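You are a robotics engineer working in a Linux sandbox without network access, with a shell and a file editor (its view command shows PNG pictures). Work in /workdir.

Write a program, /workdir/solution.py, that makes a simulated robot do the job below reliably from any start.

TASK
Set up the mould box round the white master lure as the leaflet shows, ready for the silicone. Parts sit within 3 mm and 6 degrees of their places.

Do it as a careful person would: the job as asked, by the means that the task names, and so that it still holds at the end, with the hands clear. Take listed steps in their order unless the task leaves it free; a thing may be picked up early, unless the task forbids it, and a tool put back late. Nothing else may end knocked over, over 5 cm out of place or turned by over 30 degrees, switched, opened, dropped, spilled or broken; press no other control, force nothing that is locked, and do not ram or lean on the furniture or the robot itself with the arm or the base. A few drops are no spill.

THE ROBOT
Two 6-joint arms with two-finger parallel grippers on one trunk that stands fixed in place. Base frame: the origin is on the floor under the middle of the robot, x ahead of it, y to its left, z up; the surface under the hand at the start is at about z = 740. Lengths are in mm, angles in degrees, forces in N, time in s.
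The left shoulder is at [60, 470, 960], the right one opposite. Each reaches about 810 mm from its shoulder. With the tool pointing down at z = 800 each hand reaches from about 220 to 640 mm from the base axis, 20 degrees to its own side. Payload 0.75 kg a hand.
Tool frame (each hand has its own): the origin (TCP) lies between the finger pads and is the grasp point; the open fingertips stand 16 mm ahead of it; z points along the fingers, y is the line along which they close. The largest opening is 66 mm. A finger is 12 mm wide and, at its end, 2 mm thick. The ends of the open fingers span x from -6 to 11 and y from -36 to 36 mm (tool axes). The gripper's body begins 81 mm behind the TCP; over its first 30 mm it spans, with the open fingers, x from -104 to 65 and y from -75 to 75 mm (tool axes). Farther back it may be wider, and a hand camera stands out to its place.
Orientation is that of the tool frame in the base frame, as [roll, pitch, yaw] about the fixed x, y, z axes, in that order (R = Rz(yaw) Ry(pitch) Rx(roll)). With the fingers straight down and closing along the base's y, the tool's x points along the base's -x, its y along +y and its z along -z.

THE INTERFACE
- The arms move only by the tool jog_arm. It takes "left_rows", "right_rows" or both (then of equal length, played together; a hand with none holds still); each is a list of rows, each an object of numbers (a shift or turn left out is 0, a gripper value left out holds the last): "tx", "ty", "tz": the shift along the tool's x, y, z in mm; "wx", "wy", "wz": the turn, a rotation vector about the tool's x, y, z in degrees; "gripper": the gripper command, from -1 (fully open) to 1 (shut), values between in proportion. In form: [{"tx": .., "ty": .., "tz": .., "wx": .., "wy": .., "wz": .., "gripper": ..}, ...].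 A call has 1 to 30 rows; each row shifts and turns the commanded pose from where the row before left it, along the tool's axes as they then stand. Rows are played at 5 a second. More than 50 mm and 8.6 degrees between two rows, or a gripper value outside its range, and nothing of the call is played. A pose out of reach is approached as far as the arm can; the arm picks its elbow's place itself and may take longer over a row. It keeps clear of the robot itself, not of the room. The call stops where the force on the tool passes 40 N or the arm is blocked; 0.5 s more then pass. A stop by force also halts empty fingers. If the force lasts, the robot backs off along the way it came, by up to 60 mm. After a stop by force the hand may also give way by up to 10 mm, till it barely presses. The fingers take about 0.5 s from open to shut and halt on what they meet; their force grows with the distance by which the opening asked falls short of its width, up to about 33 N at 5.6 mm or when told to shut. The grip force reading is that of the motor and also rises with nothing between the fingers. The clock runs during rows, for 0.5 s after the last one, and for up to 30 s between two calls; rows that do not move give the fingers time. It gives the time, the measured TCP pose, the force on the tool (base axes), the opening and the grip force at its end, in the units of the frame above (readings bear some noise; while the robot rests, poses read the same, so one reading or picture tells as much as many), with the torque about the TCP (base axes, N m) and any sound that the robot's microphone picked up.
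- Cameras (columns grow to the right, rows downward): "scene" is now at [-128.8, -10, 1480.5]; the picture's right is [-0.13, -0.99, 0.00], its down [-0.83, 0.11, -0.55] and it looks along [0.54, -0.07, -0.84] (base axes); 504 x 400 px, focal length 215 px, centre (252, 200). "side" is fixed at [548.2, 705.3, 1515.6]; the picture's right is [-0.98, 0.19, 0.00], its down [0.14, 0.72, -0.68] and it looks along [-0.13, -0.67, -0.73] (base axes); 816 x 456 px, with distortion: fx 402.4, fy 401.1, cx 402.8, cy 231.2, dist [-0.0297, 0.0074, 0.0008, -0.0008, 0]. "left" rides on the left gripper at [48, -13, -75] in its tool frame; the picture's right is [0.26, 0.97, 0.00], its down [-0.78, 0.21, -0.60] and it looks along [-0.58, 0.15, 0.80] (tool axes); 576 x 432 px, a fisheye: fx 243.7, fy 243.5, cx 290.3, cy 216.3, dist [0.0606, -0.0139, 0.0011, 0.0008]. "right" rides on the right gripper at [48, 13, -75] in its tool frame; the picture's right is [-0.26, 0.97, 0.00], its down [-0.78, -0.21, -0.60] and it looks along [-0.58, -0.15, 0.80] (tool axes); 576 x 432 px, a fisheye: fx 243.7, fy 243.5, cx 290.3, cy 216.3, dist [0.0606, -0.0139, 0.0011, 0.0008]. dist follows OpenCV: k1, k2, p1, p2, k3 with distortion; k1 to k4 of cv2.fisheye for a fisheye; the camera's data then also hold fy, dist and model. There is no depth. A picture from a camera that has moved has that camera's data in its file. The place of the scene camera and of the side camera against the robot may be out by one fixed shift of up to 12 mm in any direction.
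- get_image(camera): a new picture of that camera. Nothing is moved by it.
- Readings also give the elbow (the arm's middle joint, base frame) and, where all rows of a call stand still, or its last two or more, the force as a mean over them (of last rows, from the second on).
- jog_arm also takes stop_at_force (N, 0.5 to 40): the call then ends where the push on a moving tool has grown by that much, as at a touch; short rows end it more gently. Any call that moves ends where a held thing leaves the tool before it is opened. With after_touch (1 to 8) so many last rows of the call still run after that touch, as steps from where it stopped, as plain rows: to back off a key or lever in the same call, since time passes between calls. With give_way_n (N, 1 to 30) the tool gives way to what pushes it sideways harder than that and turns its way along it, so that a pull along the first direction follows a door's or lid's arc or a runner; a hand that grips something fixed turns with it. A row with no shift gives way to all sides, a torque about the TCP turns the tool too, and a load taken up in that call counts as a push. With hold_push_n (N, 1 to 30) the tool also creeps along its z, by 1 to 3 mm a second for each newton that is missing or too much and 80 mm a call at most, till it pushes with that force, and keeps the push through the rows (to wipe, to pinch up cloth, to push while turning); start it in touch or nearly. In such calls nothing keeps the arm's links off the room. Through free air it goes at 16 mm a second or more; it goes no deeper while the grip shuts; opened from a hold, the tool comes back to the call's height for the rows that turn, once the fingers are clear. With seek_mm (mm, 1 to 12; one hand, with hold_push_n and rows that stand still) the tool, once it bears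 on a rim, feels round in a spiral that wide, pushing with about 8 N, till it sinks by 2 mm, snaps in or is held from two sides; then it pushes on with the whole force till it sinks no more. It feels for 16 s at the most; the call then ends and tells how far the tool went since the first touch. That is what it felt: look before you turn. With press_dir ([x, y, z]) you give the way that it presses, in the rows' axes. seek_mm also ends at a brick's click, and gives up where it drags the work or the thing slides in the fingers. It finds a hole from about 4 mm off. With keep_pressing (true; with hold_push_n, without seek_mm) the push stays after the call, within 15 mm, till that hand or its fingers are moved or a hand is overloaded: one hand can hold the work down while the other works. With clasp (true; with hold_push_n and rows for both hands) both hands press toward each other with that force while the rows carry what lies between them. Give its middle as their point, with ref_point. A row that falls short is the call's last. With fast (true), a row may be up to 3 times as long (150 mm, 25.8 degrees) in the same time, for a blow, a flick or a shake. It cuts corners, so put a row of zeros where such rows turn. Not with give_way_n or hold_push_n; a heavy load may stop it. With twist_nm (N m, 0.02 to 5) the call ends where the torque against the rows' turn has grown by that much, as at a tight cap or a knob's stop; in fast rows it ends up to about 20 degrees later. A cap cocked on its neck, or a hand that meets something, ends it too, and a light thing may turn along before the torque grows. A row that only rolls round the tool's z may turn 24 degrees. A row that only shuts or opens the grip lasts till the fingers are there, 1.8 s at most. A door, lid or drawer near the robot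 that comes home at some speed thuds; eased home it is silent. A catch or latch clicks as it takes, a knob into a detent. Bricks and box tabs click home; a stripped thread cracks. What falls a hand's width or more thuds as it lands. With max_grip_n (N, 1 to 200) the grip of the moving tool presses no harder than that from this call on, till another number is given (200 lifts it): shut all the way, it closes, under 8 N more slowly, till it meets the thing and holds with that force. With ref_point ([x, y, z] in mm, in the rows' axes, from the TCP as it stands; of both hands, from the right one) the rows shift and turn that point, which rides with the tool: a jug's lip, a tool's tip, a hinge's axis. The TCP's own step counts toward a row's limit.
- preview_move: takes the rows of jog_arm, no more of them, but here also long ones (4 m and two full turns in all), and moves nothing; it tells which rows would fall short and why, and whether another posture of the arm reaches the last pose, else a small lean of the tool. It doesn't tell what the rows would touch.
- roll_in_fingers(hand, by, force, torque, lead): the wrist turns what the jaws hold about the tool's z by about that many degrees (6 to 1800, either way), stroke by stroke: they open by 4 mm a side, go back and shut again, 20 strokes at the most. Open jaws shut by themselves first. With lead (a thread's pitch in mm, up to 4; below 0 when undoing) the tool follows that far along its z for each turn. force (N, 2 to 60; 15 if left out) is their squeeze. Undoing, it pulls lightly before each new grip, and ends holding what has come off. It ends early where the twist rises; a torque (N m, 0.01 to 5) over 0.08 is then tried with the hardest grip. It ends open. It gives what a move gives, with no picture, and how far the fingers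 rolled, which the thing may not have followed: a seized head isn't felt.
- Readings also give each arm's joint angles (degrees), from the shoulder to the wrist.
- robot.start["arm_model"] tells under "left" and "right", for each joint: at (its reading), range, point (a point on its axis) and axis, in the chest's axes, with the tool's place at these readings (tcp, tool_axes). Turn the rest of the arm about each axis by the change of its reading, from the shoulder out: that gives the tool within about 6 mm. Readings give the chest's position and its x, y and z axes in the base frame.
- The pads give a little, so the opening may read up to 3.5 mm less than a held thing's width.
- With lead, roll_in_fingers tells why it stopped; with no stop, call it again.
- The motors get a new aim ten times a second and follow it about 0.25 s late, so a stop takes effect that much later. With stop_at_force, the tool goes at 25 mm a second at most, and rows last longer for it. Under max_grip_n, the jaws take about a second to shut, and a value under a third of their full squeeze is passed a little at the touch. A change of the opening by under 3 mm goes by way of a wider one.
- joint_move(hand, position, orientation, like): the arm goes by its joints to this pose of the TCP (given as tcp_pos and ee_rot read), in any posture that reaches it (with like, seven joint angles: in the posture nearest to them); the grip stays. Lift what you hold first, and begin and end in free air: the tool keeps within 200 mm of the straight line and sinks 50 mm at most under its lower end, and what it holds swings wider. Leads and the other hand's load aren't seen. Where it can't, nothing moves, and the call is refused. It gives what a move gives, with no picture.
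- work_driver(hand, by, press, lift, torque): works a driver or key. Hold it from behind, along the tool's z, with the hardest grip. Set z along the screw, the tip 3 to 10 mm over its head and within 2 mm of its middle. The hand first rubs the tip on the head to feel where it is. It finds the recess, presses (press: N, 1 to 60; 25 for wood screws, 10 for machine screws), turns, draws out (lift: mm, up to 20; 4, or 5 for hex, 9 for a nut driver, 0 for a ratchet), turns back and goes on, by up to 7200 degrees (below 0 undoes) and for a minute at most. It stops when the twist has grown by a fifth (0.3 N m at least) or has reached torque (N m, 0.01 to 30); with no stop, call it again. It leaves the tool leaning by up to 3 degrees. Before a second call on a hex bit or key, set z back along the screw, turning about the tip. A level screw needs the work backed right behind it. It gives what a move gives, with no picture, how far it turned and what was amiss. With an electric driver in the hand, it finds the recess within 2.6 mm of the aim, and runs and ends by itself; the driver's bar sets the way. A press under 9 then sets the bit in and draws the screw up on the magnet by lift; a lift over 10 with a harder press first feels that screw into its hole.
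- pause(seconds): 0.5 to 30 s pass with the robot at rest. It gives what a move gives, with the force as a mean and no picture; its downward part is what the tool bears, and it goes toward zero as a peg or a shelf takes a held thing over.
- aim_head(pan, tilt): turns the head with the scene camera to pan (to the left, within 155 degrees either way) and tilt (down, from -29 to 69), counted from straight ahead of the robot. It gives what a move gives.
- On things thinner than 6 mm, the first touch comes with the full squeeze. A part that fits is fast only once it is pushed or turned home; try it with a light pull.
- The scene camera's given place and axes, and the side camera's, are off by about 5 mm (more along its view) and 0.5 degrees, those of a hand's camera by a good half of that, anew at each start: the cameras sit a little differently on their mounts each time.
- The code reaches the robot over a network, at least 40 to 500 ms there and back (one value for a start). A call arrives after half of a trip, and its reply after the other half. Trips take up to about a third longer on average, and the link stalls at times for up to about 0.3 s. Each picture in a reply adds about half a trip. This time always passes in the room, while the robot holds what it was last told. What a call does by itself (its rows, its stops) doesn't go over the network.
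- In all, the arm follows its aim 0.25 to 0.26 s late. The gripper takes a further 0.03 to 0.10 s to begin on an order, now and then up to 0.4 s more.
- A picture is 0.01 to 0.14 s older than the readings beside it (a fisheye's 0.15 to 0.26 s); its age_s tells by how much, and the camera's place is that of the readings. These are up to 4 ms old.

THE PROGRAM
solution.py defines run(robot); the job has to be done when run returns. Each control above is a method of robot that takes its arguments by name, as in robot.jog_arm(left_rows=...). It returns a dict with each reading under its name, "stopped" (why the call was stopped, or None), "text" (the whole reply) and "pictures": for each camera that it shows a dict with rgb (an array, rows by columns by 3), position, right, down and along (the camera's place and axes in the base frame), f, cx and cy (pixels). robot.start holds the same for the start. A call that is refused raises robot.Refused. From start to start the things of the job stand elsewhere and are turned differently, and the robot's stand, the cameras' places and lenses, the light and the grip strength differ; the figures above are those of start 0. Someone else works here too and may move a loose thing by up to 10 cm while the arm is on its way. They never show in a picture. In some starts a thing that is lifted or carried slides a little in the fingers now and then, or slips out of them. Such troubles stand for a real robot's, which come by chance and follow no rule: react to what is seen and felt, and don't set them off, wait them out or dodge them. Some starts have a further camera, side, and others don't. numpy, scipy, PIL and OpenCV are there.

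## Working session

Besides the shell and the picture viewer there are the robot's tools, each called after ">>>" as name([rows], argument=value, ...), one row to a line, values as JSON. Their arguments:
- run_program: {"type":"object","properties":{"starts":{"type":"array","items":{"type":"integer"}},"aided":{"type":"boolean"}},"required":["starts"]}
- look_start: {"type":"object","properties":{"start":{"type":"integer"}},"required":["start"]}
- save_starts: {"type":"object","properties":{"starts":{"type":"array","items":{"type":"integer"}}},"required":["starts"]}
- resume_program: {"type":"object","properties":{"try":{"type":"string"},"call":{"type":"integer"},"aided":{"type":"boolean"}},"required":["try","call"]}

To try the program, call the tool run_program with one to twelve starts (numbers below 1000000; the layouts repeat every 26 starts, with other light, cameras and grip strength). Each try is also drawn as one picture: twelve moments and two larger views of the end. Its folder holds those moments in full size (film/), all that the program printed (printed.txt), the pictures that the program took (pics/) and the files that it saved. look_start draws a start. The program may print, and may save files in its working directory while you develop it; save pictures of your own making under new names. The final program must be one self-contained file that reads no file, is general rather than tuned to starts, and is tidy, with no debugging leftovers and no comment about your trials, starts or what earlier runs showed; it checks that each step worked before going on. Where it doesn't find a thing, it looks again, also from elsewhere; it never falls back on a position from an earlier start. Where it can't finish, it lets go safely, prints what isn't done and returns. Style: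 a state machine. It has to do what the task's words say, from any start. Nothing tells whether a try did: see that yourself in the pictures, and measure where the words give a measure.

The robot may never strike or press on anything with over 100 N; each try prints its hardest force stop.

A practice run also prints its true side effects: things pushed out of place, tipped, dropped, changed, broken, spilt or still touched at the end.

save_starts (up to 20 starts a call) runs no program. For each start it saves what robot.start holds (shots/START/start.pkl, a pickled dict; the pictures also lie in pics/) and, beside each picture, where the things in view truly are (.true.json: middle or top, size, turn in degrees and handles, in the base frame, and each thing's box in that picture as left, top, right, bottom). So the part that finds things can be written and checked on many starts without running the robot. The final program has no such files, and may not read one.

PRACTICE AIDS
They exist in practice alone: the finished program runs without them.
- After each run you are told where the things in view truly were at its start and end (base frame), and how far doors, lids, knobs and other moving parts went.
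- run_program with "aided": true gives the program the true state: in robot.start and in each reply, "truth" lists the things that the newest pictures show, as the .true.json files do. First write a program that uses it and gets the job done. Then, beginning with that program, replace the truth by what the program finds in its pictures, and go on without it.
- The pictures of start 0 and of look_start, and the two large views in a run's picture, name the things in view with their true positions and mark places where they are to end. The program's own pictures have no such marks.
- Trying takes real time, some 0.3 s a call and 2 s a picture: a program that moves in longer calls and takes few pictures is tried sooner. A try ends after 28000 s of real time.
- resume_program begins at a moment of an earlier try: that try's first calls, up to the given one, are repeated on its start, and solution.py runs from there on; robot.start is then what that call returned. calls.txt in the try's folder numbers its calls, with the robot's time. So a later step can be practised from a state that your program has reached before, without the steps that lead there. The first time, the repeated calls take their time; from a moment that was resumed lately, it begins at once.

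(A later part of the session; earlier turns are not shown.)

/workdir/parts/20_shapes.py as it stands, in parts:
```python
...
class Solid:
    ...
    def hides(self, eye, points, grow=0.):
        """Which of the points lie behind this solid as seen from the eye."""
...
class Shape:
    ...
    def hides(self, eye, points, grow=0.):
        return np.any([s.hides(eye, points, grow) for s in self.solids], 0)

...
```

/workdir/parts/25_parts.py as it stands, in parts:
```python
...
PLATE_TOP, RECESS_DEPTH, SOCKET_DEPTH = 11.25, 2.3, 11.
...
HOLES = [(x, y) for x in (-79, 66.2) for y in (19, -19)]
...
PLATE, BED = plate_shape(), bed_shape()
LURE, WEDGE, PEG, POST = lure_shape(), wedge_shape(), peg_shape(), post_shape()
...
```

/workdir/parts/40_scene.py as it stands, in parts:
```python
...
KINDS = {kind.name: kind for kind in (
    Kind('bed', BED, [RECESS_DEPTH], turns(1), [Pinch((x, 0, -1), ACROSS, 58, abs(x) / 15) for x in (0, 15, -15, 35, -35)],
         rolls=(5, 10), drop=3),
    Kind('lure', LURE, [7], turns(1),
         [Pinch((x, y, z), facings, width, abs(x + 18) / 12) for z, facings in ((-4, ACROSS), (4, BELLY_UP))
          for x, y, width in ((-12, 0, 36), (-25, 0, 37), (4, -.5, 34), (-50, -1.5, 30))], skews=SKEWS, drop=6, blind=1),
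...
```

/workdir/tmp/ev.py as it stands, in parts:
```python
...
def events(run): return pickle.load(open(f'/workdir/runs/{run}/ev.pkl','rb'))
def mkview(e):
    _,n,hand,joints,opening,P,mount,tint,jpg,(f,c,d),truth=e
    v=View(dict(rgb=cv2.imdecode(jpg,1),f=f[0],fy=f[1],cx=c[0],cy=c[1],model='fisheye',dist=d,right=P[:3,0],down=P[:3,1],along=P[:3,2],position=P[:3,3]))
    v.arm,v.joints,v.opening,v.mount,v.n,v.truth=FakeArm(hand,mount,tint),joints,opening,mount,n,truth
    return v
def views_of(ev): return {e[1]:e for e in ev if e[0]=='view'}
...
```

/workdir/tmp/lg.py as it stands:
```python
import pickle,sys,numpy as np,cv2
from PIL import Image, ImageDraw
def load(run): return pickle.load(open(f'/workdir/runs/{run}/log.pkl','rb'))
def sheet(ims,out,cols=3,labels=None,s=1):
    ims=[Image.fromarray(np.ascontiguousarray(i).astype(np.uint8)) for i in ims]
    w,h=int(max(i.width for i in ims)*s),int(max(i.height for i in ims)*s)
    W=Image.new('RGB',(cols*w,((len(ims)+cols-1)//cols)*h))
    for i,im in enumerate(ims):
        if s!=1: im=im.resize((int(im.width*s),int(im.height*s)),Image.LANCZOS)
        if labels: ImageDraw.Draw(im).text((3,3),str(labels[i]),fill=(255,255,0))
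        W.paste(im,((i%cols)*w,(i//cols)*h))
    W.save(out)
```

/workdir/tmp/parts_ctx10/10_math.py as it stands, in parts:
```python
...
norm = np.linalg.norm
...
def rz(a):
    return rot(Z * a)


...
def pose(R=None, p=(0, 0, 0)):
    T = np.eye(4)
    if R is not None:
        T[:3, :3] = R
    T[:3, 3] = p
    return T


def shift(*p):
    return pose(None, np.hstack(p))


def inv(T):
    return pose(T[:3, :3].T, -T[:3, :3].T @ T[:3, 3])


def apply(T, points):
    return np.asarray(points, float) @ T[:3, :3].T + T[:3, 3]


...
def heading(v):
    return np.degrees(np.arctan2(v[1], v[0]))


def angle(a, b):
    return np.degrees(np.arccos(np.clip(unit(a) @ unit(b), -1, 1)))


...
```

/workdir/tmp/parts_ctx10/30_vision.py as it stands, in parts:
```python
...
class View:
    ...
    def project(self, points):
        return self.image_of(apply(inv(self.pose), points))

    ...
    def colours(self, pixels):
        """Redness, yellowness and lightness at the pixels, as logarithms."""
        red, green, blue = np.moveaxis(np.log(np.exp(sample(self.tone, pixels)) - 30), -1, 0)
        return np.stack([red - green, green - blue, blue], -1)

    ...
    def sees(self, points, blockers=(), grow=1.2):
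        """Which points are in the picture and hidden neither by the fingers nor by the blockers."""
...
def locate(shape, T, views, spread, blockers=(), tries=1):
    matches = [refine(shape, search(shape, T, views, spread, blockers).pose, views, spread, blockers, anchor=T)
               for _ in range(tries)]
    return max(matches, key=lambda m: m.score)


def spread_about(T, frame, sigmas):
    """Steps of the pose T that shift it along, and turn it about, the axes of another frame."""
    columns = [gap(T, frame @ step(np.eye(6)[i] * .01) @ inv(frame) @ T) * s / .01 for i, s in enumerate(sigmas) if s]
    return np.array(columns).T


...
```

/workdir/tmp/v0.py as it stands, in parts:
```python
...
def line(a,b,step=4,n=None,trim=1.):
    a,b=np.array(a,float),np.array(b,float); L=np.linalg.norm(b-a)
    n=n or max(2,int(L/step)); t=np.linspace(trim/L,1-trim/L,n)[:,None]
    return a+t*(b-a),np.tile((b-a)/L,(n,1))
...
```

View /workdir/tmp/a.png

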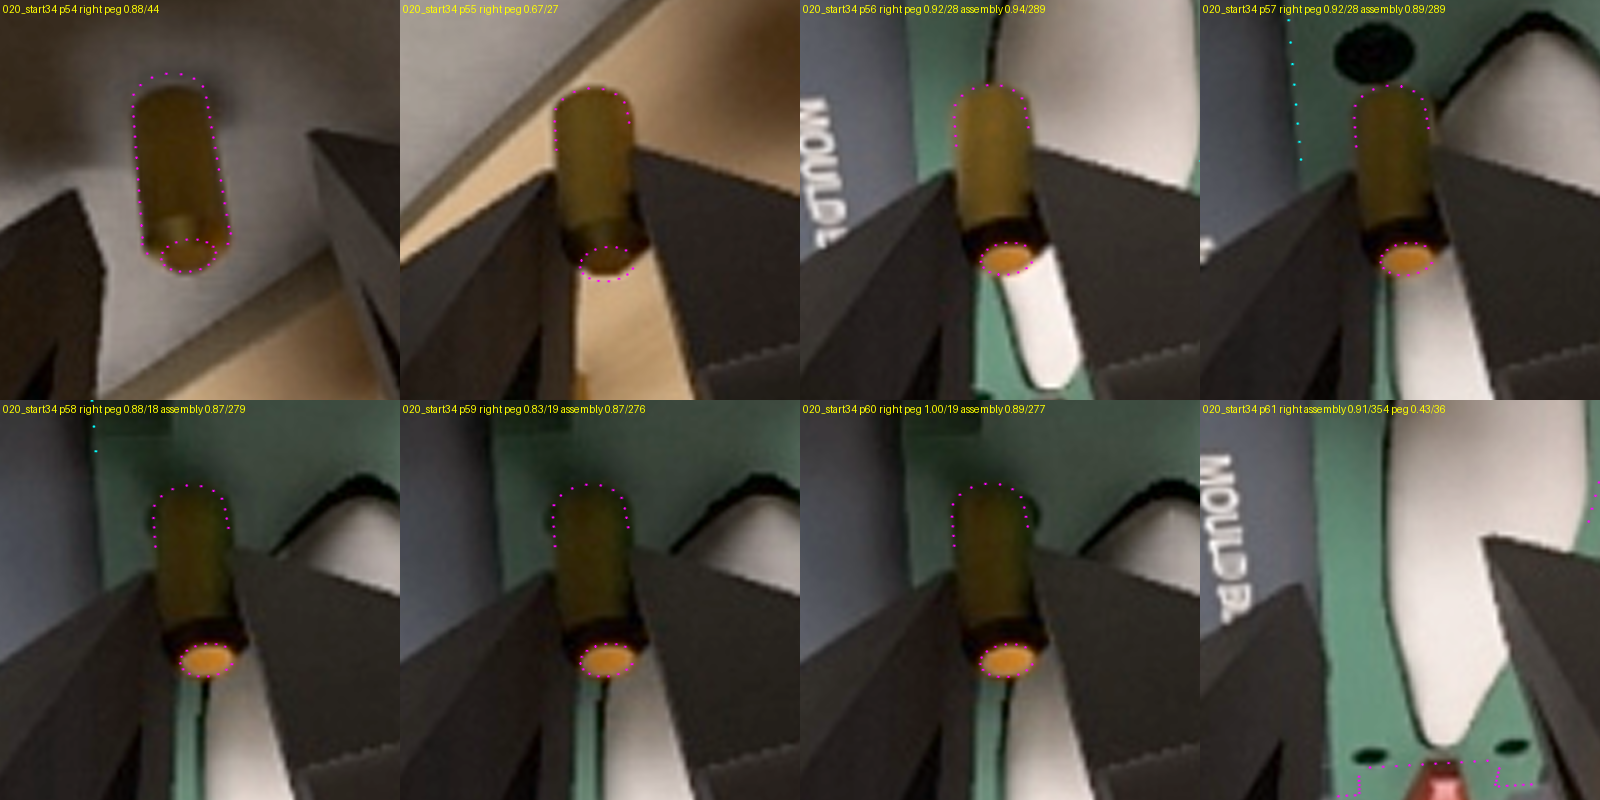

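```bash
cd /workdir
cat tmp/lib.py; cat > tmp/d1.py <<'EOF'
"""dataset of views of the plate with pegs seated / not seated"""
from ev import *
import glob
def cases(run):
    ev=events(run); V=views_of(ev); last={}
    for e in ev:
        if e[0]=='match' and e[2]=='assembly' and (e[1] not in last or e[5]>last[e[1]][5]): last[e[1]]=e
    for n,m in last.items():
        if m[5]<.6 or m[6]<60 or V[n][4]<12: continue
        tr=V[n][-1]; pl=[t for t in tr if t['name']=='mould plate']; bd=[t for t in tr if t['name']=='parting bed']
        if not pl or not bd or norm(np.array(pl[0]['centre'][:2])-bd[0]['centre'][:2])>3: continue
        P=m[4]; flip=abs((heading(P[:,0])-bd[0]['yaw']+180)%360-180)>90
        B=P@pose(rz(180*flip),(0,0,PLATE_TOP-RECESS_DEPTH+8)); TB=pose(rz(bd[0]['yaw']),bd[0]['centre'])
        things=[(PLATE,P),(BED,B)]; pegs=[]
        for t in tr:
            rel=apply(inv(TB),np.array(t['centre'],float))
            if abs(rel[0])>140 or abs(rel[1])>65: continue
            k={'master lure':'lure','sprue wedge':'wedge','grooved corner post':'post','long mould wall':'long wall','short mould wall':'short wall'}.get(t['name'])
            if k: things.append((KINDS[k].shape,B@pose(rz(t['yaw']-bd[0]['yaw']),rel)))
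            if 'peg' in t['name']: pegs.append((rel,t['tilt']))
        seats=[]
        for x,y in HOLES:
            near=[(r,t) for r,t in pegs if norm(r[:2]-(x,y))<16]
            lab='empty' if not near else 'seated' if norm(near[0][0]-(x,y,10))<2.6 and (near[0][1]<8 or near[0][1]>172) else 'wrong'
            seats.append((B@shift(x,y,10),lab))
        yield dict(run=run,n=n,view=V[n],vpose=m[7],things=things,seats=seats)
if __name__=='__main__':
    D=[c for d in sorted(glob.glob('/workdir/runs/01[789]_*')+glob.glob('/workdir/runs/020_*')) for c in cases(d.split('/')[-1])]
    pickle.dump(D,open('/workdir/tmp/d1.pkl','wb')); print(len(D),collections.Counter(l for c in D for _,l in c['seats']))
EOF
cd tmp && python3 d1.py
```

```text
import glob,os,sys,pickle,time
sys.path.insert(0,'/workdir/tmp')
for _f in sorted(glob.glob('/workdir/parts/[0-8]*.py')): exec(compile(open(_f).read(),_f,'exec'))
from lg import load,sheet
np.set_printoptions(suppress=True,linewidth=200,precision=2)
def reading(r,h): return pose(Rotation.from_euler('xyz', r[h + '_ee_rot'], degrees=True).as_matrix(), r[h + '_tcp_pos'])
def draw(v,items,z=2,im=None,col=(255,0,255),blockers=(),gam=.8):
    if im is None: im=cv2.resize((255*(v.rgb/255.)**gam).astype(np.uint8),None,fx=z,fy=z,interpolation=cv2.INTER_CUBIC)
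    for shape,T in items:
        for p in Edges(v,shape,T,blockers,3000).pixels: cv2.circle(im,tuple(np.round(((p+.5)*z-.5)*16).astype(int)),10,col,-1,cv2.LINE_AA,4)
    return im
def crop(im,uv,r,z):
    M=np.array([[z,0,(r-uv[0])*z],[0,z,(r-uv[1])*z]],float); return cv2.warpAffine(im,M,(int(2*r*z),int(2*r*z)),flags=cv2.INTER_CUBIC)
def zoom(v,items,at,r,size=340,blockers=(),gam=.8):
    uv=v.project(np.array(at,float)); z=size/2/r; im=crop((255*(v.rgb/255.)**gam).astype(np.uint8),uv,r,z)
    for k,(shape,T) in enumerate(items):
        for p in Edges(v,shape,T,blockers,3000).pixels: cv2.circle(im,tuple(np.round((p-uv+r)*z*16).astype(int)),10,[(255,0,255),(0,255,255),(0,255,0),(255,255,0)][k%4],-1,cv2.LINE_AA,4)
    return im
1487 Counter({'seated': 3488, 'empty': 2377, 'wrong': 83})
```

```bash
cd /workdir/tmp && cat > d2.py <<'EOF'
from ev import *
D=pickle.load(open('d1.pkl','rb')); rng=np.random.default_rng(1); out=[]
G=np.array([(x,y,-1.6) for x in np.arange(-22,22.1,.8) for y in np.arange(-22,22.1,.8) if x*x+y*y<22**2])
for c in D:
    if rng.random()>.3 and not any(l=='wrong' for _,l in c['seats']): continue
    v=mkview(c['view']); v.pose=c['vpose']
    for i,(T,lab) in enumerate(c['seats']):
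        d=norm(v.eye-T[:3,3])
        if d>260 or lab=='empty' and rng.random()>.3: continue
        bl=c['things']+[(PEG,S) for j,(S,l) in enumerate(c['seats']) if j!=i and l!='empty']
        m=locate(PEG,T,[v],spread_about(T,T,(1.5,1.5,1,1.5,1.5,1.5)),bl,3)
        if m.count<12: continue
        pts=apply(m.pose,G); ok=v.sees(pts,bl,.2); ins=PEG.hides(apply(inv(m.pose),v.eye),G)
        col=(v.colours(v.project(pts)[None])[0]-v.arm.tint)
        core=PEG.hides(apply(inv(m.pose),v.eye),G,-.8); halo=PEG.hides(apply(inv(m.pose),v.eye),G,1.)
        out.append(dict(run=c['run'],n=c['n'],i=i,lab=lab,d=d,score=m.score,count=m.count,col=col[ok].astype(np.float32),ins=ins[ok],core=core[ok],halo=halo[ok],full=ins.sum(),T=m.pose,a=angle(v.eye-T[:3,3],Z)))
pickle.dump(out,open('d2.pkl','wb'))
for lab in ('seated','empty','wrong'):
    s=np.array([o['score'] for o in out if o['lab']==lab]); print(lab,len(s),np.percentile(s,[0,2,10,25,50,75,90,98,100]))
EOF
time python3 d2.py
```

```text
seated 671 [0.37 0.5  0.6  0.68 0.77 0.87 0.95 1.   1.  ]
empty 191 [0.08 0.12 0.17 0.24 0.36 0.49 0.69 0.8  0.83]
wrong 51 [0.23 0.27 0.33 0.41 0.49 0.58 0.66 0.73 0.74]
real	1m31.999s
user	1m51.238s
sys	0m0.618s
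```

```bash
cd /workdir/tmp && cat > d3.py <<'EOF'
from ev import *
O=pickle.load(open('d2.pkl','rb'))
S=[o for o in O if o['lab']=='seated']
c=np.vstack([o['col'][o['core']] for o in S]); b=np.vstack([o['col'][~o['halo']][::5] for o in S])
P=[1,5,25,50,75,95,99]
for nm,x in (('peg',c),('bg',b)):
    for lab,f in (('red',x[:,0]),('yel',x[:,1]),('red+yel',x[:,0]+x[:,1]),('y+1.5r',x[:,1]+1.5*x[:,0]),('y-r',x[:,1]-x[:,0]),('light',x[:,2])): print(nm,lab,np.percentile(f,P))
import matplotlib; matplotlib.use('Agg')
EOF
python3 d3.py 2>&1 | tail -15; cat > d4.py <<'EOF'
from ev import *
O=pickle.load(open('d2.pkl','rb'))
S=[o for o in O if o['lab']=='seated']
c=np.vstack([o['col'][o['core']] for o in S]); b=np.vstack([o['col'][~o['halo']][::5] for o in S])
H=[np.histogram2d(x[:,1],x[:,0],bins=300,range=[(-.6,1.8),(-.8,1.2)])[0] for x in (c,b)]
im=np.dstack([np.log1p(H[0])/np.log1p(H[0].max()),np.log1p(H[1])/np.log1p(H[1].max()),0*H[0]])[::-1]
im=cv2.resize((im*255).astype(np.uint8),None,fx=2,fy=2)
for r in np.arange(-.8,1.2,.2): x=int((r+.8)/2*600); cv2.line(im,(x,0),(x,599),(70,70,160),1); cv2.putText(im,'%.1f'%r,(x,595),0,.35,(255,255,255))
for y in np.arange(-.6,1.8,.2): x=599-int((y+.6)/2.4*600); cv2.line(im,(0,x),(599,x),(70,70,160),1); cv2.putText(im,'%.1f'%y,(0,x),0,.35,(255,255,255))
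cv2.imwrite('a.png',im[...,::-1])
EOF
python3 d4.py
```

```text
peg red+yel [-0.04  0.23  0.66  0.91  1.14  1.52  1.74]
peg y+1.5r [-0.11  0.13  0.61  0.96  1.24  1.71  1.96]
peg y-r [0.   0.25 0.53 0.73 1.   1.26 1.39]
peg light [-2.6  -2.45 -1.98 -1.67 -1.35 -0.49  0.42]
bg red [-0.54 -0.5  -0.43 -0.34 -0.12  0.02  0.21]
bg yel [-0.16 -0.14  0.03  0.1   0.14  0.26  0.4 ]
bg red+yel [-0.4  -0.37 -0.31 -0.25 -0.16  0.12  0.47]
bg y+1.5r [-0.66 -0.61 -0.51 -0.41 -0.24  0.1   0.56]
bg y-r [-0.11 -0.06  0.12  0.45  0.57  0.67  0.75]
bg light [-2.28 -1.81 -1.06 -0.58 -0.33 -0.15  0.09]
Traceback (most recent call last):
  File "/workdir/tmp/d3.py", line 8, in <module>
    import matplotlib; matplotlib.use('Agg')
    ^^^^^^^^^^^^^^^^^
ModuleNotFoundError: No module named 'matplotlib'
```

View /workdir/tmp/a.png

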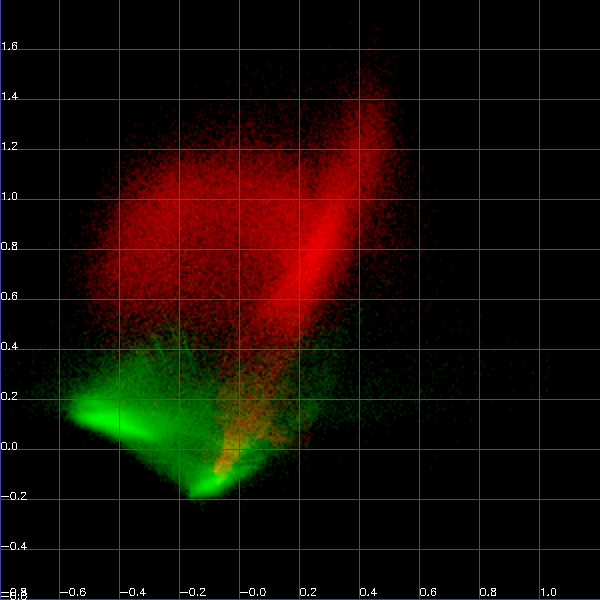

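```bash
cd /workdir && ls && wc -l parts/* && cat build.sh
```

```text
__pycache__
build.sh
exp
parts
pics
runs
shots
solution.py
src
start0
tmp
   169 parts/10_math.py
   156 parts/20_shapes.py
   104 parts/25_parts.py
   173 parts/30_vision.py
   227 parts/40_scene.py
   176 parts/50_arm.py
    92 parts/55_calibration.py
   265 parts/57_finder.py
   322 parts/60_planner.py
   598 parts/70_job.py
   118 parts/90_dev.py
  2400 total
#!/bin/bash
cd /workdir; if [ "$1" = final ]; then cat parts/[0-8]*.py > solution.py; else cat parts/[0-9]*.py > solution.py; echo "DEV.update($1)" >> solution.py; fi; python3 -m py_compile solution.py && wc -l solution.py
```

```bash
cd /workdir && cat parts/70_job.py | head -420
```

```text
# ---------------------------------------------------------------- the job

State = enum.Enum('State', 'SURVEY CHOOSE SEARCH APPROACH GRASP CARRY HAND_OVER SEAT SET_DOWN CHECK ALIGN EXAMINE INSPECT RECOVER FINISH DONE')
FIRST_LOOKS = ((300, 470, 960, 0, -5), (500, 460, 940, 0, 5), (540, 300, 950, 0, 15), (470, 150, 940, 10, 10),
               (330, 170, 950, 10, -5), (390, 320, 940, 0, -5))
COUNTS = collections.Counter(place.kind for places in places_in_order() for place in places)
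MOST_CHOICES, MOST_SETBACKS, MOST_CARRIES, MOST_ALIGNINGS, MOST_TURNINGS = 120, 24, 4, 5, 4
# One picture tells a held part's distance worst, so the taps at a seat also try it nearer and farther.
TAP_DEPTHS = (0, 0, 0, 2, -2, 0, 4, -4, 0, 6, -6, 0)
LOOSE_GRIP, LIGHT_GRIP = 2, 8
FIRM, SLIDING, PIVOTING = (1, .5, 1, 1, 1.5, 1), (4, .5, 5, 1, 1.5, 1), (4, .5, 5, 1, 10, 1)
# The bed's way into its recess: x, y and z of its leading corner from the seat, then its roll and pitch.
TUCK = ((-3.5, -3.5, 5, 4, 2), (-3.5, -3.5, -3, 4, 2), (3.5, -3.5, -5, 4, 1), (3.5, 3, -5, 3, 0), (3, 3, -5, 0, 0))
# A wall's way into its grooves: x of its leading corner from the seat, z from the post's top, the share of its pitch,
# and the end that has to be in line with its groove before going on.
FEED = ((4.5, 4, 1, 0), (4.5, -7, 1, -1), (-4, -8, 1, 0), (-4, -7, 0, 1), (0, -9, 0, 0))


def misfit(kind, T, seat):
    """The shift, and the turn about its middle, that bring a part to the nearest form of its seat."""
    if kind.name == 'peg':
        return np.r_[seat[:3, 3] - T[:3, 3], rotvec(turn_onto(T[:3, 2], seat[:3, 2]))]
    turn = min((rotvec((seat @ S)[:3, :3] @ T[:3, :3].T) for S in kind.symmetries), key=norm)
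    return np.r_[seat[:3, 3] - T[:3, 3], turn]


def foot_moves(kind, T, off):
    """How far a step moves the underside of a part sideways, and how far down, at the most."""
    foot = kind.cloud @ T[:3, :3].T
    moves = off[:3] + np.cross(np.radians(off[3:]), foot[foot[:, 2] < foot[:, 2].min() + 5])
    return norm(moves[:, :2], axis=1).max(), -moves[:, 2].min()


def coverage(scene, views, points, but=()):
    """How well each point has been seen: 1 for each clear view from near by."""
    things = scene.things(but)
    return sum((view.sees(points, things) * np.minimum(300 / norm(points - view.eye, axis=1), 1) ** 4 for view in views), np.zeros(len(points)))


class Job:
    def __init__(self, robot):
        self.robot, self.scene = robot, Scene()
        self.arms = [Arm(robot, hand) for hand in HANDS]
        self.arm, self.calibration, self.drift = self.arms[0], None, np.eye(4)
        self.part, self.place, self.take, self.spot, self.passed = None, None, None, None, False
        self.leave, self.seat_pose, self.astray = None, None, 0.
        self.choices, self.setbacks, self.carries, self.alignings, self.turnings = 0, 0, 0, 0, 0
        self.unsure, self.doubted, self.wanted, self.sought, self.lost = False, [], None, set(), {}

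    def run(self):
        state = State.SURVEY
        while state is not State.DONE:
            try:
                state = getattr(self, state.name.lower())()
            except (Setback, self.robot.Refused) as trouble:
                print(f'{state.name}: {trouble}')
                self.setbacks, self.unsure = self.setbacks + 1, True
                state = State.DONE if state is State.FINISH else State.RECOVER if self.setbacks < MOST_SETBACKS + 4 else State.FINISH
        for place in self.scene.places:
            if not place.part:
                print(f'Not done: a {place.kind.name} is not in its place.')

    # ---- moving and looking

    def other(self, arm):
        return self.arms[arm is self.arms[0]]

    def in_way(self, arm):
        """Everything that the arm could run into."""
        other = self.other(arm)
        return self.scene.things([arm.part, other.part]) + other.things()

    def go(self, arm, goal, **options):
        self.arm = arm
        if not arm.follow(route(self.in_way(arm), arm, goal), **options):
            raise Setback('the arm was stopped on its way')

    def travel(self, arm, tool):
        other = self.other(arm)
        if not other.part and np.abs(other.joints - other.home).max() > 5:
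            self.go(other, other.home, rest=0)
        self.go(arm, arm.joints_for(tool))

    def slide(self, tool, **options):
        if not self.arm.slide(tool, **options):
            raise Setback('the hand was stopped')

    def look_at(self, points, distances, arms=None, but=(), eye=None):
        found = viewpoint(self.scene, arms or self.arms, points, distances, but, eye)
        if not found:
            raise Setback('there is no place to look from')
        self.travel(*found)
        self.arm.grip(FULLY_OPEN)
        return self.arm.look()

    def look_over(self, points, views, count, distances=(200, 280), but=()):
        """Adds views of those points that have been seen least."""
        for _ in range(count):
            seen = coverage(self.scene, views, points, but)
            views.append(self.look_at(points[seen <= max(.5, np.percentile(seen, 25))], distances, but=but))

    def table_points(self):
        """Points a little above whatever is on the table."""
        points = apply(self.scene.pose_of('room'), list(itertools.product(range(15, 500, 35), range(80, 1170, 35), [22])))
        points[:, 2] += (Obstacles([self.scene.fixtures['plate']]).floor(points) > 0) * 32
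        return points[Obstacles(self.scene.things()).distance(points) > 8]

    def calibrate(self, views, tries=0):
        """Takes the views into the calibration, or into the best borne out of so many fresh ones."""
        landmarks = self.calibration.landmarks
        fresh = [Calibration(self.arms, landmarks).take_in(views) for _ in range(tries)]
        self.calibration = max(fresh, key=lambda calibration: calibration.support) if fresh else self.calibration.take_in(views)
        self.calibration.adopt()
        self.scene.fixtures.update({name: (shape, self.calibration.pose_of(name)) for name, shape in LANDMARKS.items()})
        self.scene.parts = [Part(kind, self.scene.pose_of('walls board') @ T, 'walls board') for kind, T in RACK]

    def around(self, but):
        """The things near the plate, where the working arm sees them."""
        return [(shape, self.drift @ T) for shape, T in self.scene.things(['room', 'robot', *but])]

    def anchor(self, view):
        """Finds the plate in a view; the drift then leads from the scene to where this arm sees it."""
        plate, arm, (shape, seated) = self.scene.pose_of('plate'), view.arm, self.scene.assembly()
        blockers = self.around(['plate', arm.part, *seated]) + ([(arm.part.kind.shape, view.tool @ arm.hold)] if arm.part else [])
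        T, match = self.drift @ plate, Match(plate)
        for scale, tries in ((1, 1), (1, 2), (3, 3)):
            if match.score < .8:
                spread = upright_spread(T, scale * np.array([2.5, 2.5, 1.5, .5, .5, .7]))
                match = max(match, locate(shape, T, [view], spread, blockers, tries), key=merit)
        if match.score < .55 or match.count < 50:
            return False
        moved = gap(plate, match.pose) * FLAT
        if norm(moved * (1, 1, 0, 0, 0, 2)) > (6 if arm.part else 2.5):
            self.scene.move('plate', plate @ step(moved))
        self.drift = match.pose @ inv(self.scene.pose_of('plate'))
        return True

    def on_plate(self, view):
        """The view, placed by where it shows the plate."""
        self.anchor(view)
        view = copy.copy(view)
        view.pose = inv(self.drift) @ view.pose
        return view

    def forget(self, part):
        self.lost[part.kind] = part.pose[:3, 3]
        self.sought.discard(part.kind)
        self.scene.parts.remove(part)

    def judge(self, part, views):
        """The match for a part that should be in its place, and whether it is there."""
        sigmas = (3, 1, .5, 3, 1, 1) if part.kind.name == 'lure' else (1.5, 1.5, 1, 1.5, 1.5, 1.5)
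        match = locate(part.kind.shape, part.pose, views, spread_about(part.pose, part.pose, sigmas), self.scene.things([part]), tries=3)
        off = misfit(part.kind, match.pose, part.pose)
        aside, raised_by = foot_moves(part.kind, part.pose, off)
        sunk = part.kind.name != 'bed' or bool(part.place) or (aside < 2 and raised_by < 1.4)
        hidden = bool(part.place) and match.count < 12
        return match, hidden or match.score > .35 and norm(off[:3]) < 3 and norm(off[3:]) < 6 and sunk

    def take_back(self, part, match):
        """Counts a part as loose again."""
        if part.place:
            part.place.part, part.place = None, None
        part.on = None
        if match.score > .5:
            part.pose = match.pose
        else:
            self.forget(part)

    # ---- gripping

    def come_up(self, stop, way):
        """Brings the open hand in front of its grip, back along the given way, and takes a view."""
        arm, hover = stop.arm, shift(way * RISE) @ stop.tool
        roomy = Obstacles(self.in_way(arm)).from_fingers([hover], FULLY_OPEN) > 10
        if not roomy:
            arm.grip(stop.opening)
        self.travel(arm, hover)
        arm.grip(FULLY_OPEN if roomy else stop.opening)
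        return arm.look()

    def close_on(self, stop, way):
        """Goes the rest of the way and grips; returns how the part may now lie in the fingers, or nothing if they missed it."""
        arm, part = stop.arm, self.part
        arm.grip(stop.opening)
        for distance in (30, 16, 5, 0):
            self.slide(shift(way * distance) @ stop.tool, free=distance > 5)
        blockers = self.scene.things([part]) + self.other(arm).things()[:3]
        match = locate(part.kind.shape, stop.pose, [arm.look()], upright_spread(stop.pose, (1.5, 1.5, .5, .5, .5, 1)), blockers)
        seen = (match.pose if match.score > .4 else stop.pose) @ inv(stop.pose) @ stop.tool
        for opening in (0, min(FULLY_OPEN, stop.width + 10), 0) if stop.askew.any() else (0,):
            arm.grip(opening)
        if not max(stop.width - 6, 1.5) < arm.opening < min(stop.width + 5 + norm(stop.askew) / 2, FULLY_OPEN - 1):
            return []
        off = at_tip(gap(arm.tool @ shift(TIP), seen @ shift(TIP)) * (1, 0, 1, 0, 1, 0))
        holds = [off @ at_tip(-stop.askew * share) @ inv(stop.grip) for share in np.linspace(0, 1, 1 + int(norm(stop.askew) / 4))]
        arm.part, arm.width, arm.hold, arm.gripped, part.on = part, stop.width, holds[0], holds[0], None
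        return holds

    def fit_hold(self, view, hold, sigmas, tries=2):
        T, part = view.tool @ hold, self.arm.part
        return locate(part.kind.shape, T, [view], spread_about(T, view.tool @ shift(TIP), sigmas), self.around([part]), tries)

    def check_hold(self, view):
        """Measures how the part lies in the fingers; it counts as having slid only where the picture plainly says so."""
        arm = self.arm
        if not arm.holding:
            raise Setback('the part is no longer in the fingers')
        best = firm = self.fit_hold(view, arm.gripped, FIRM)
        for sigmas, pivots, margin in ((SLIDING, [0], .13), (PIVOTING, [0] + [20, -20, 45, -45] * int(firm.score < .55), .2)):
            moved = max((self.fit_hold(view, at_tip(np.r_[0, 0, 0, 0, pivot, 0]) @ arm.gripped, sigmas, 4) for pivot in pivots), key=merit)
            if moved.score > best.score + margin + 2 / (firm.count + 1) and moved.count > firm.count / 2:
                best = moved
        if best is not firm:
            arm.hold = arm.gripped = inv(view.tool) @ best.pose
        elif firm.score > .3:
            arm.hold = inv(view.tool) @ firm.pose

    def let_go(self):
        arm = self.arm
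        arm.grip(self.leave.opening)
        arm.part = None
        self.slide(shift(0, 0, RISE) @ arm.tool)

    def withdraw(self, arm):
        """Takes the empty hand away from the other one."""
        for tool in drawn_back(arm, arm.tool):
            arm.slide(tool)

    # ---- seating

    def observe_seat(self):
        view = self.arm.look()
        self.check_hold(view)
        self.anchor(view)
        return self.drift @ self.scene.base_of(self.place) @ self.seat_pose

    def offset(self, T):
        """The step that would bring the held part to the pose."""
        return misfit(self.part.kind, self.arm.tool @ self.arm.hold, T)

    def tool_for(self, T, height):
        """The tool pose that holds the part so high over the pose."""
        return nudge(self.arm.tool @ self.arm.hold, self.offset(shift(0, 0, height) @ T)) @ inv(self.arm.hold)

    def hover(self, T, height):
        for _ in range(3):
            if not self.arm.poise(self.tool_for(T, height)):
                raise Setback('the hand was stopped')
            off = self.offset(shift(0, 0, height) @ T)
            if foot_moves(self.part.kind, T, off)[0] < .9 and abs(off[2]) < 2:
                break

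    def sink(self, T, start):
        """Lowers the part lightly toward the pose, rim by rim, until it is held up."""
        kind = self.part.kind
        levels = sorted([rim - 4 for rim in kind.rims] + [36, 27, 18] * kind.wall + [-2], reverse=True)
        for level in (level for level in levels if level < start):
            clear = self.place.outward(self.scene.pose_of('plate')) * 1.2 * (kind.wall and 0 < level < 20)
            self.slide(self.tool_for(shift(clear) @ T, level), free=False)
            if kind.wall and level > 0:
                self.check_hold(self.arm.look())
            if -self.offset(T)[2] > level + 2.3 + kind.wall:
                break

    def feed_in(self, seat):
        """Leads a wall's near corner down beside its post and into the groove, then its far corner; tells whether both went in."""
        kind, arm = self.part.kind, self.arm
        half, _, low = np.abs(kind.cloud).max(0)
        corner = shift(-half, 0, 5 - low)
        if -self.offset(seat)[2] < kind.rims[0] + 3:
            self.slide(self.tool_for(seat, kind.rims[0] + 8))
        for x, z, share, end in FEED:
            T = seat @ corner @ pose(ry(-kind.pitch * share), (x, 0, kind.rims[0] + z)) @ inv(corner)
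            for _ in range(3):
                self.slide(T @ inv(arm.hold), free=end < 0 or z > 0)
                _, aside, above = apply(inv(T) @ arm.tool @ arm.hold, (end * half, 0, 0))
                if not end or abs(aside) < .9 and above < 2.5:
                    break
            if end and above > 3.2:
                return False
        return True

    def tap_in(self, seat):
        """Lowers the part until it enters, taking new aim each time that it meets a rim."""
        kind, stands = self.part.kind, []
        height = kind.rims[0]
        for tap, depth in enumerate(TAP_DEPTHS):
            if norm(gap(shift(TIP), self.arm.hold @ self.leave.grip @ shift(TIP))) > 10:
                raise Setback(f'the {kind.name} has slid in the fingers')
            sight = self.arm.tool[:3, :3] @ unit(self.arm.hold[:3, 3] - self.arm.mount[:3, 3]) * (1, 1, 0)
            target = shift(rz(137 * tap) @ X * .1 * tap * (tap > 2) + sight * depth * PEG.radius / kind.shape.radius) @ seat
            if not kind.wall or height < kind.rims[0]:
                self.hover(target, height + 3)
                self.sink(target, height)
            elif self.feed_in(target):
                self.sink(target, height - 10)
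            seat = self.observe_seat()
            height = -self.offset(seat)[2]
            stands += [height] * int(height < kind.rims[-1] - 1.5)
            centred = not kind.drop or norm(self.offset(seat)[:2]) < 1.2 + .4 * tap
            if height < kind.rims[-1] / (2 + 2 * kind.wall) + kind.drop and centred or len(stands) > 2 and np.ptp(stands[-3:]) < 1.5:
                return
            height = kind.rims[0] if tap % 4 == 3 else min([rim for rim in kind.rims if rim > height - 3] or kind.rims[:1])
        self.place = None
        raise Setback(f'the {kind.name} would not go into its place')

    def tuck_in(self, seat):
        """Leads the bed in by its far corner, loosely held: along to the end of the recess, over to its side, and flat."""
        along, across, _ = -np.sign(apply(inv(seat), shoulder(self.arm.hand)))
        corner = shift(100 * along, 29 * across, -BED_TOP)
        for count, (x, y, z, roll, pitch) in enumerate(TUCK):
            for push in (0, 3, 6, 9):
                T = seat @ corner @ pose(rx(-roll * across) @ ry(pitch * along), (x * along, (y + push) * across, z)) @ inv(corner)
                self.slide(T @ inv(self.arm.hold), free=z > 0)
                if y < 0 or gap(seat, self.arm.tool @ self.arm.hold)[1] * across > .3:
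                    break
            if count == 1:
                self.arm.grip(0, LOOSE_GRIP)

    # ---- the states

    def survey(self):
        views = []
        for arm in self.arms:
            arm.settle(arm.home)
        for arm in self.arms:
            own, side = [], HANDS[arm.hand]
            for x, y, z, yaw, lean in FIRST_LOOKS:
                arm.follow([inverse(arm.hand, pose(rz(side * yaw) @ ry(-lean) @ DOWN, (x, -side * y, z)))])
                own.append(arm.look())
            arm.follow([arm.home], rest=0)
            calibrate_mount(arm, own)
            arm.tint = table_tint([arm.place_view(view) for view in own])
            views += own
        self.calibration = Calibration(self.arms, rough_landmarks(views))
        self.calibrate(views)
        find_surroundings(self.scene, [view.arm.place_view(view) for view in views])
        plate = apply(self.scene.pose_of('plate'), PLATE.creases[::8, :3])
        views += [self.look_at(plate, (200, 280), [arm], ['plate']) for arm in self.arms for _ in range(2)]
        self.calibrate(views, 3)
        find_surroundings(self.scene, [view.arm.place_view(view) for view in views])
        points = self.table_points()
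        for _ in range(6):
            unseen = points[coverage(self.scene, views, points) < .8]
            if len(unseen) < 6:
                break
            views.append(self.look_at(unseen, (220, 280)))
            self.calibrate(views[-1:])
        views = [view.arm.place_view(view) for view in views]
        for kind in COUNTS:
            if not kind.wall:
                self.scene.parts += [Part(kind.name, match.pose) for match in find_parts(self.scene, kind, views, COUNTS[kind])]
        return State.CHOOSE

    def choose(self):
        self.choices += 1
        if self.choices > MOST_CHOICES or self.setbacks > MOST_SETBACKS:
            return State.FINISH
        if self.doubted:
            self.part = self.doubted.pop()
            self.place = self.part.place
            return State.CHECK
        if self.unsure:
            return State.INSPECT
        places = self.scene.next_places()
        if not places:
            return State.FINISH
        for self.wanted in COUNTS:
            if self.wanted not in self.sought and len(self.scene.parts_of(self.wanted)) < COUNTS[self.wanted]:
                return State.SEARCH
        self.wanted = places[0].kind
        parts = [part for part in self.scene.parts_of(self.wanted) if not part.place]
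        if not parts:
            return State.SEARCH
        errand = plan(self.scene, self.arms, parts, places) or plan_clearing(self.scene, self.arms, parts[0])
        if not errand:
            self.forget(parts[0])
            raise Setback(f'no way was found to move the {self.wanted.name}')
        self.part, self.place, self.take, self.spot, self.passed = errand
        self.drift, self.carries = np.eye(4), 0
        return State.APPROACH

    def search(self):
        kind, views, points = self.wanted, [], self.table_points()
        self.sought.add(kind)
        near = norm(points - self.lost.get(kind, np.inf), axis=1) < 140
        for region, looks, least in [(points[near], 3, .55)] * int(near.any()) + [(points, 4, .55), (points, 4, .5), (points, 4, .42)]:
            self.look_over(region, views, looks)
            missing = COUNTS[kind] - len(self.scene.parts_of(kind))
            found = [match for match in find_parts(self.scene, kind, views, missing, (False, True)) if match.score > least]
            self.scene.parts += [Part(kind.name, match.pose, tumbled=True) for match in found]
            if len(found) == missing:
                return State.CHOOSE
        print(f'A {kind.name} was not found.')
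        self.setbacks += 5
        return State.CHOOSE

    def approach(self):
        part, planned, view = self.part, self.part.pose, self.come_up(self.take, Z)
        match = relocate(self.scene, part, [view], 1.2 if part.on == 'walls board' and follow_board(self.scene, part.on, view) else 3.5)
        if match.score < (.5 if part.kind.wall else .4):
            self.forget(part)
            print(f'The {part.kind.name} is not where it was.')
            return State.CHOOSE
        moved = misfit(part.kind, planned, match.pose)
        part.pose = nudge(planned, moved)
        self.take = self.take._replace(pose=part.pose @ inv(planned) @ self.take.pose)
        return State.GRASP if norm(moved[:3]) < 7 and norm(moved[3:]) < 12 else State.CHOOSE

    def grasp(self):
        arm, holds = self.arm, self.close_on(self.take, Z)
        if not holds:
            self.forget(self.part)
            raise Setback(f'the {self.part.kind.name} was not gripped')
        self.slide(shift(0, 0, RISE) @ arm.tool)
        view = arm.look()
        if len(holds) > 1:
            arm.gripped = inv(view.tool) @ max((self.fit_hold(view, hold, (1, 1, 1, 1.5, 1.5, 1.5)) for hold in holds), key=merit).pose
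        self.check_hold(view)
```

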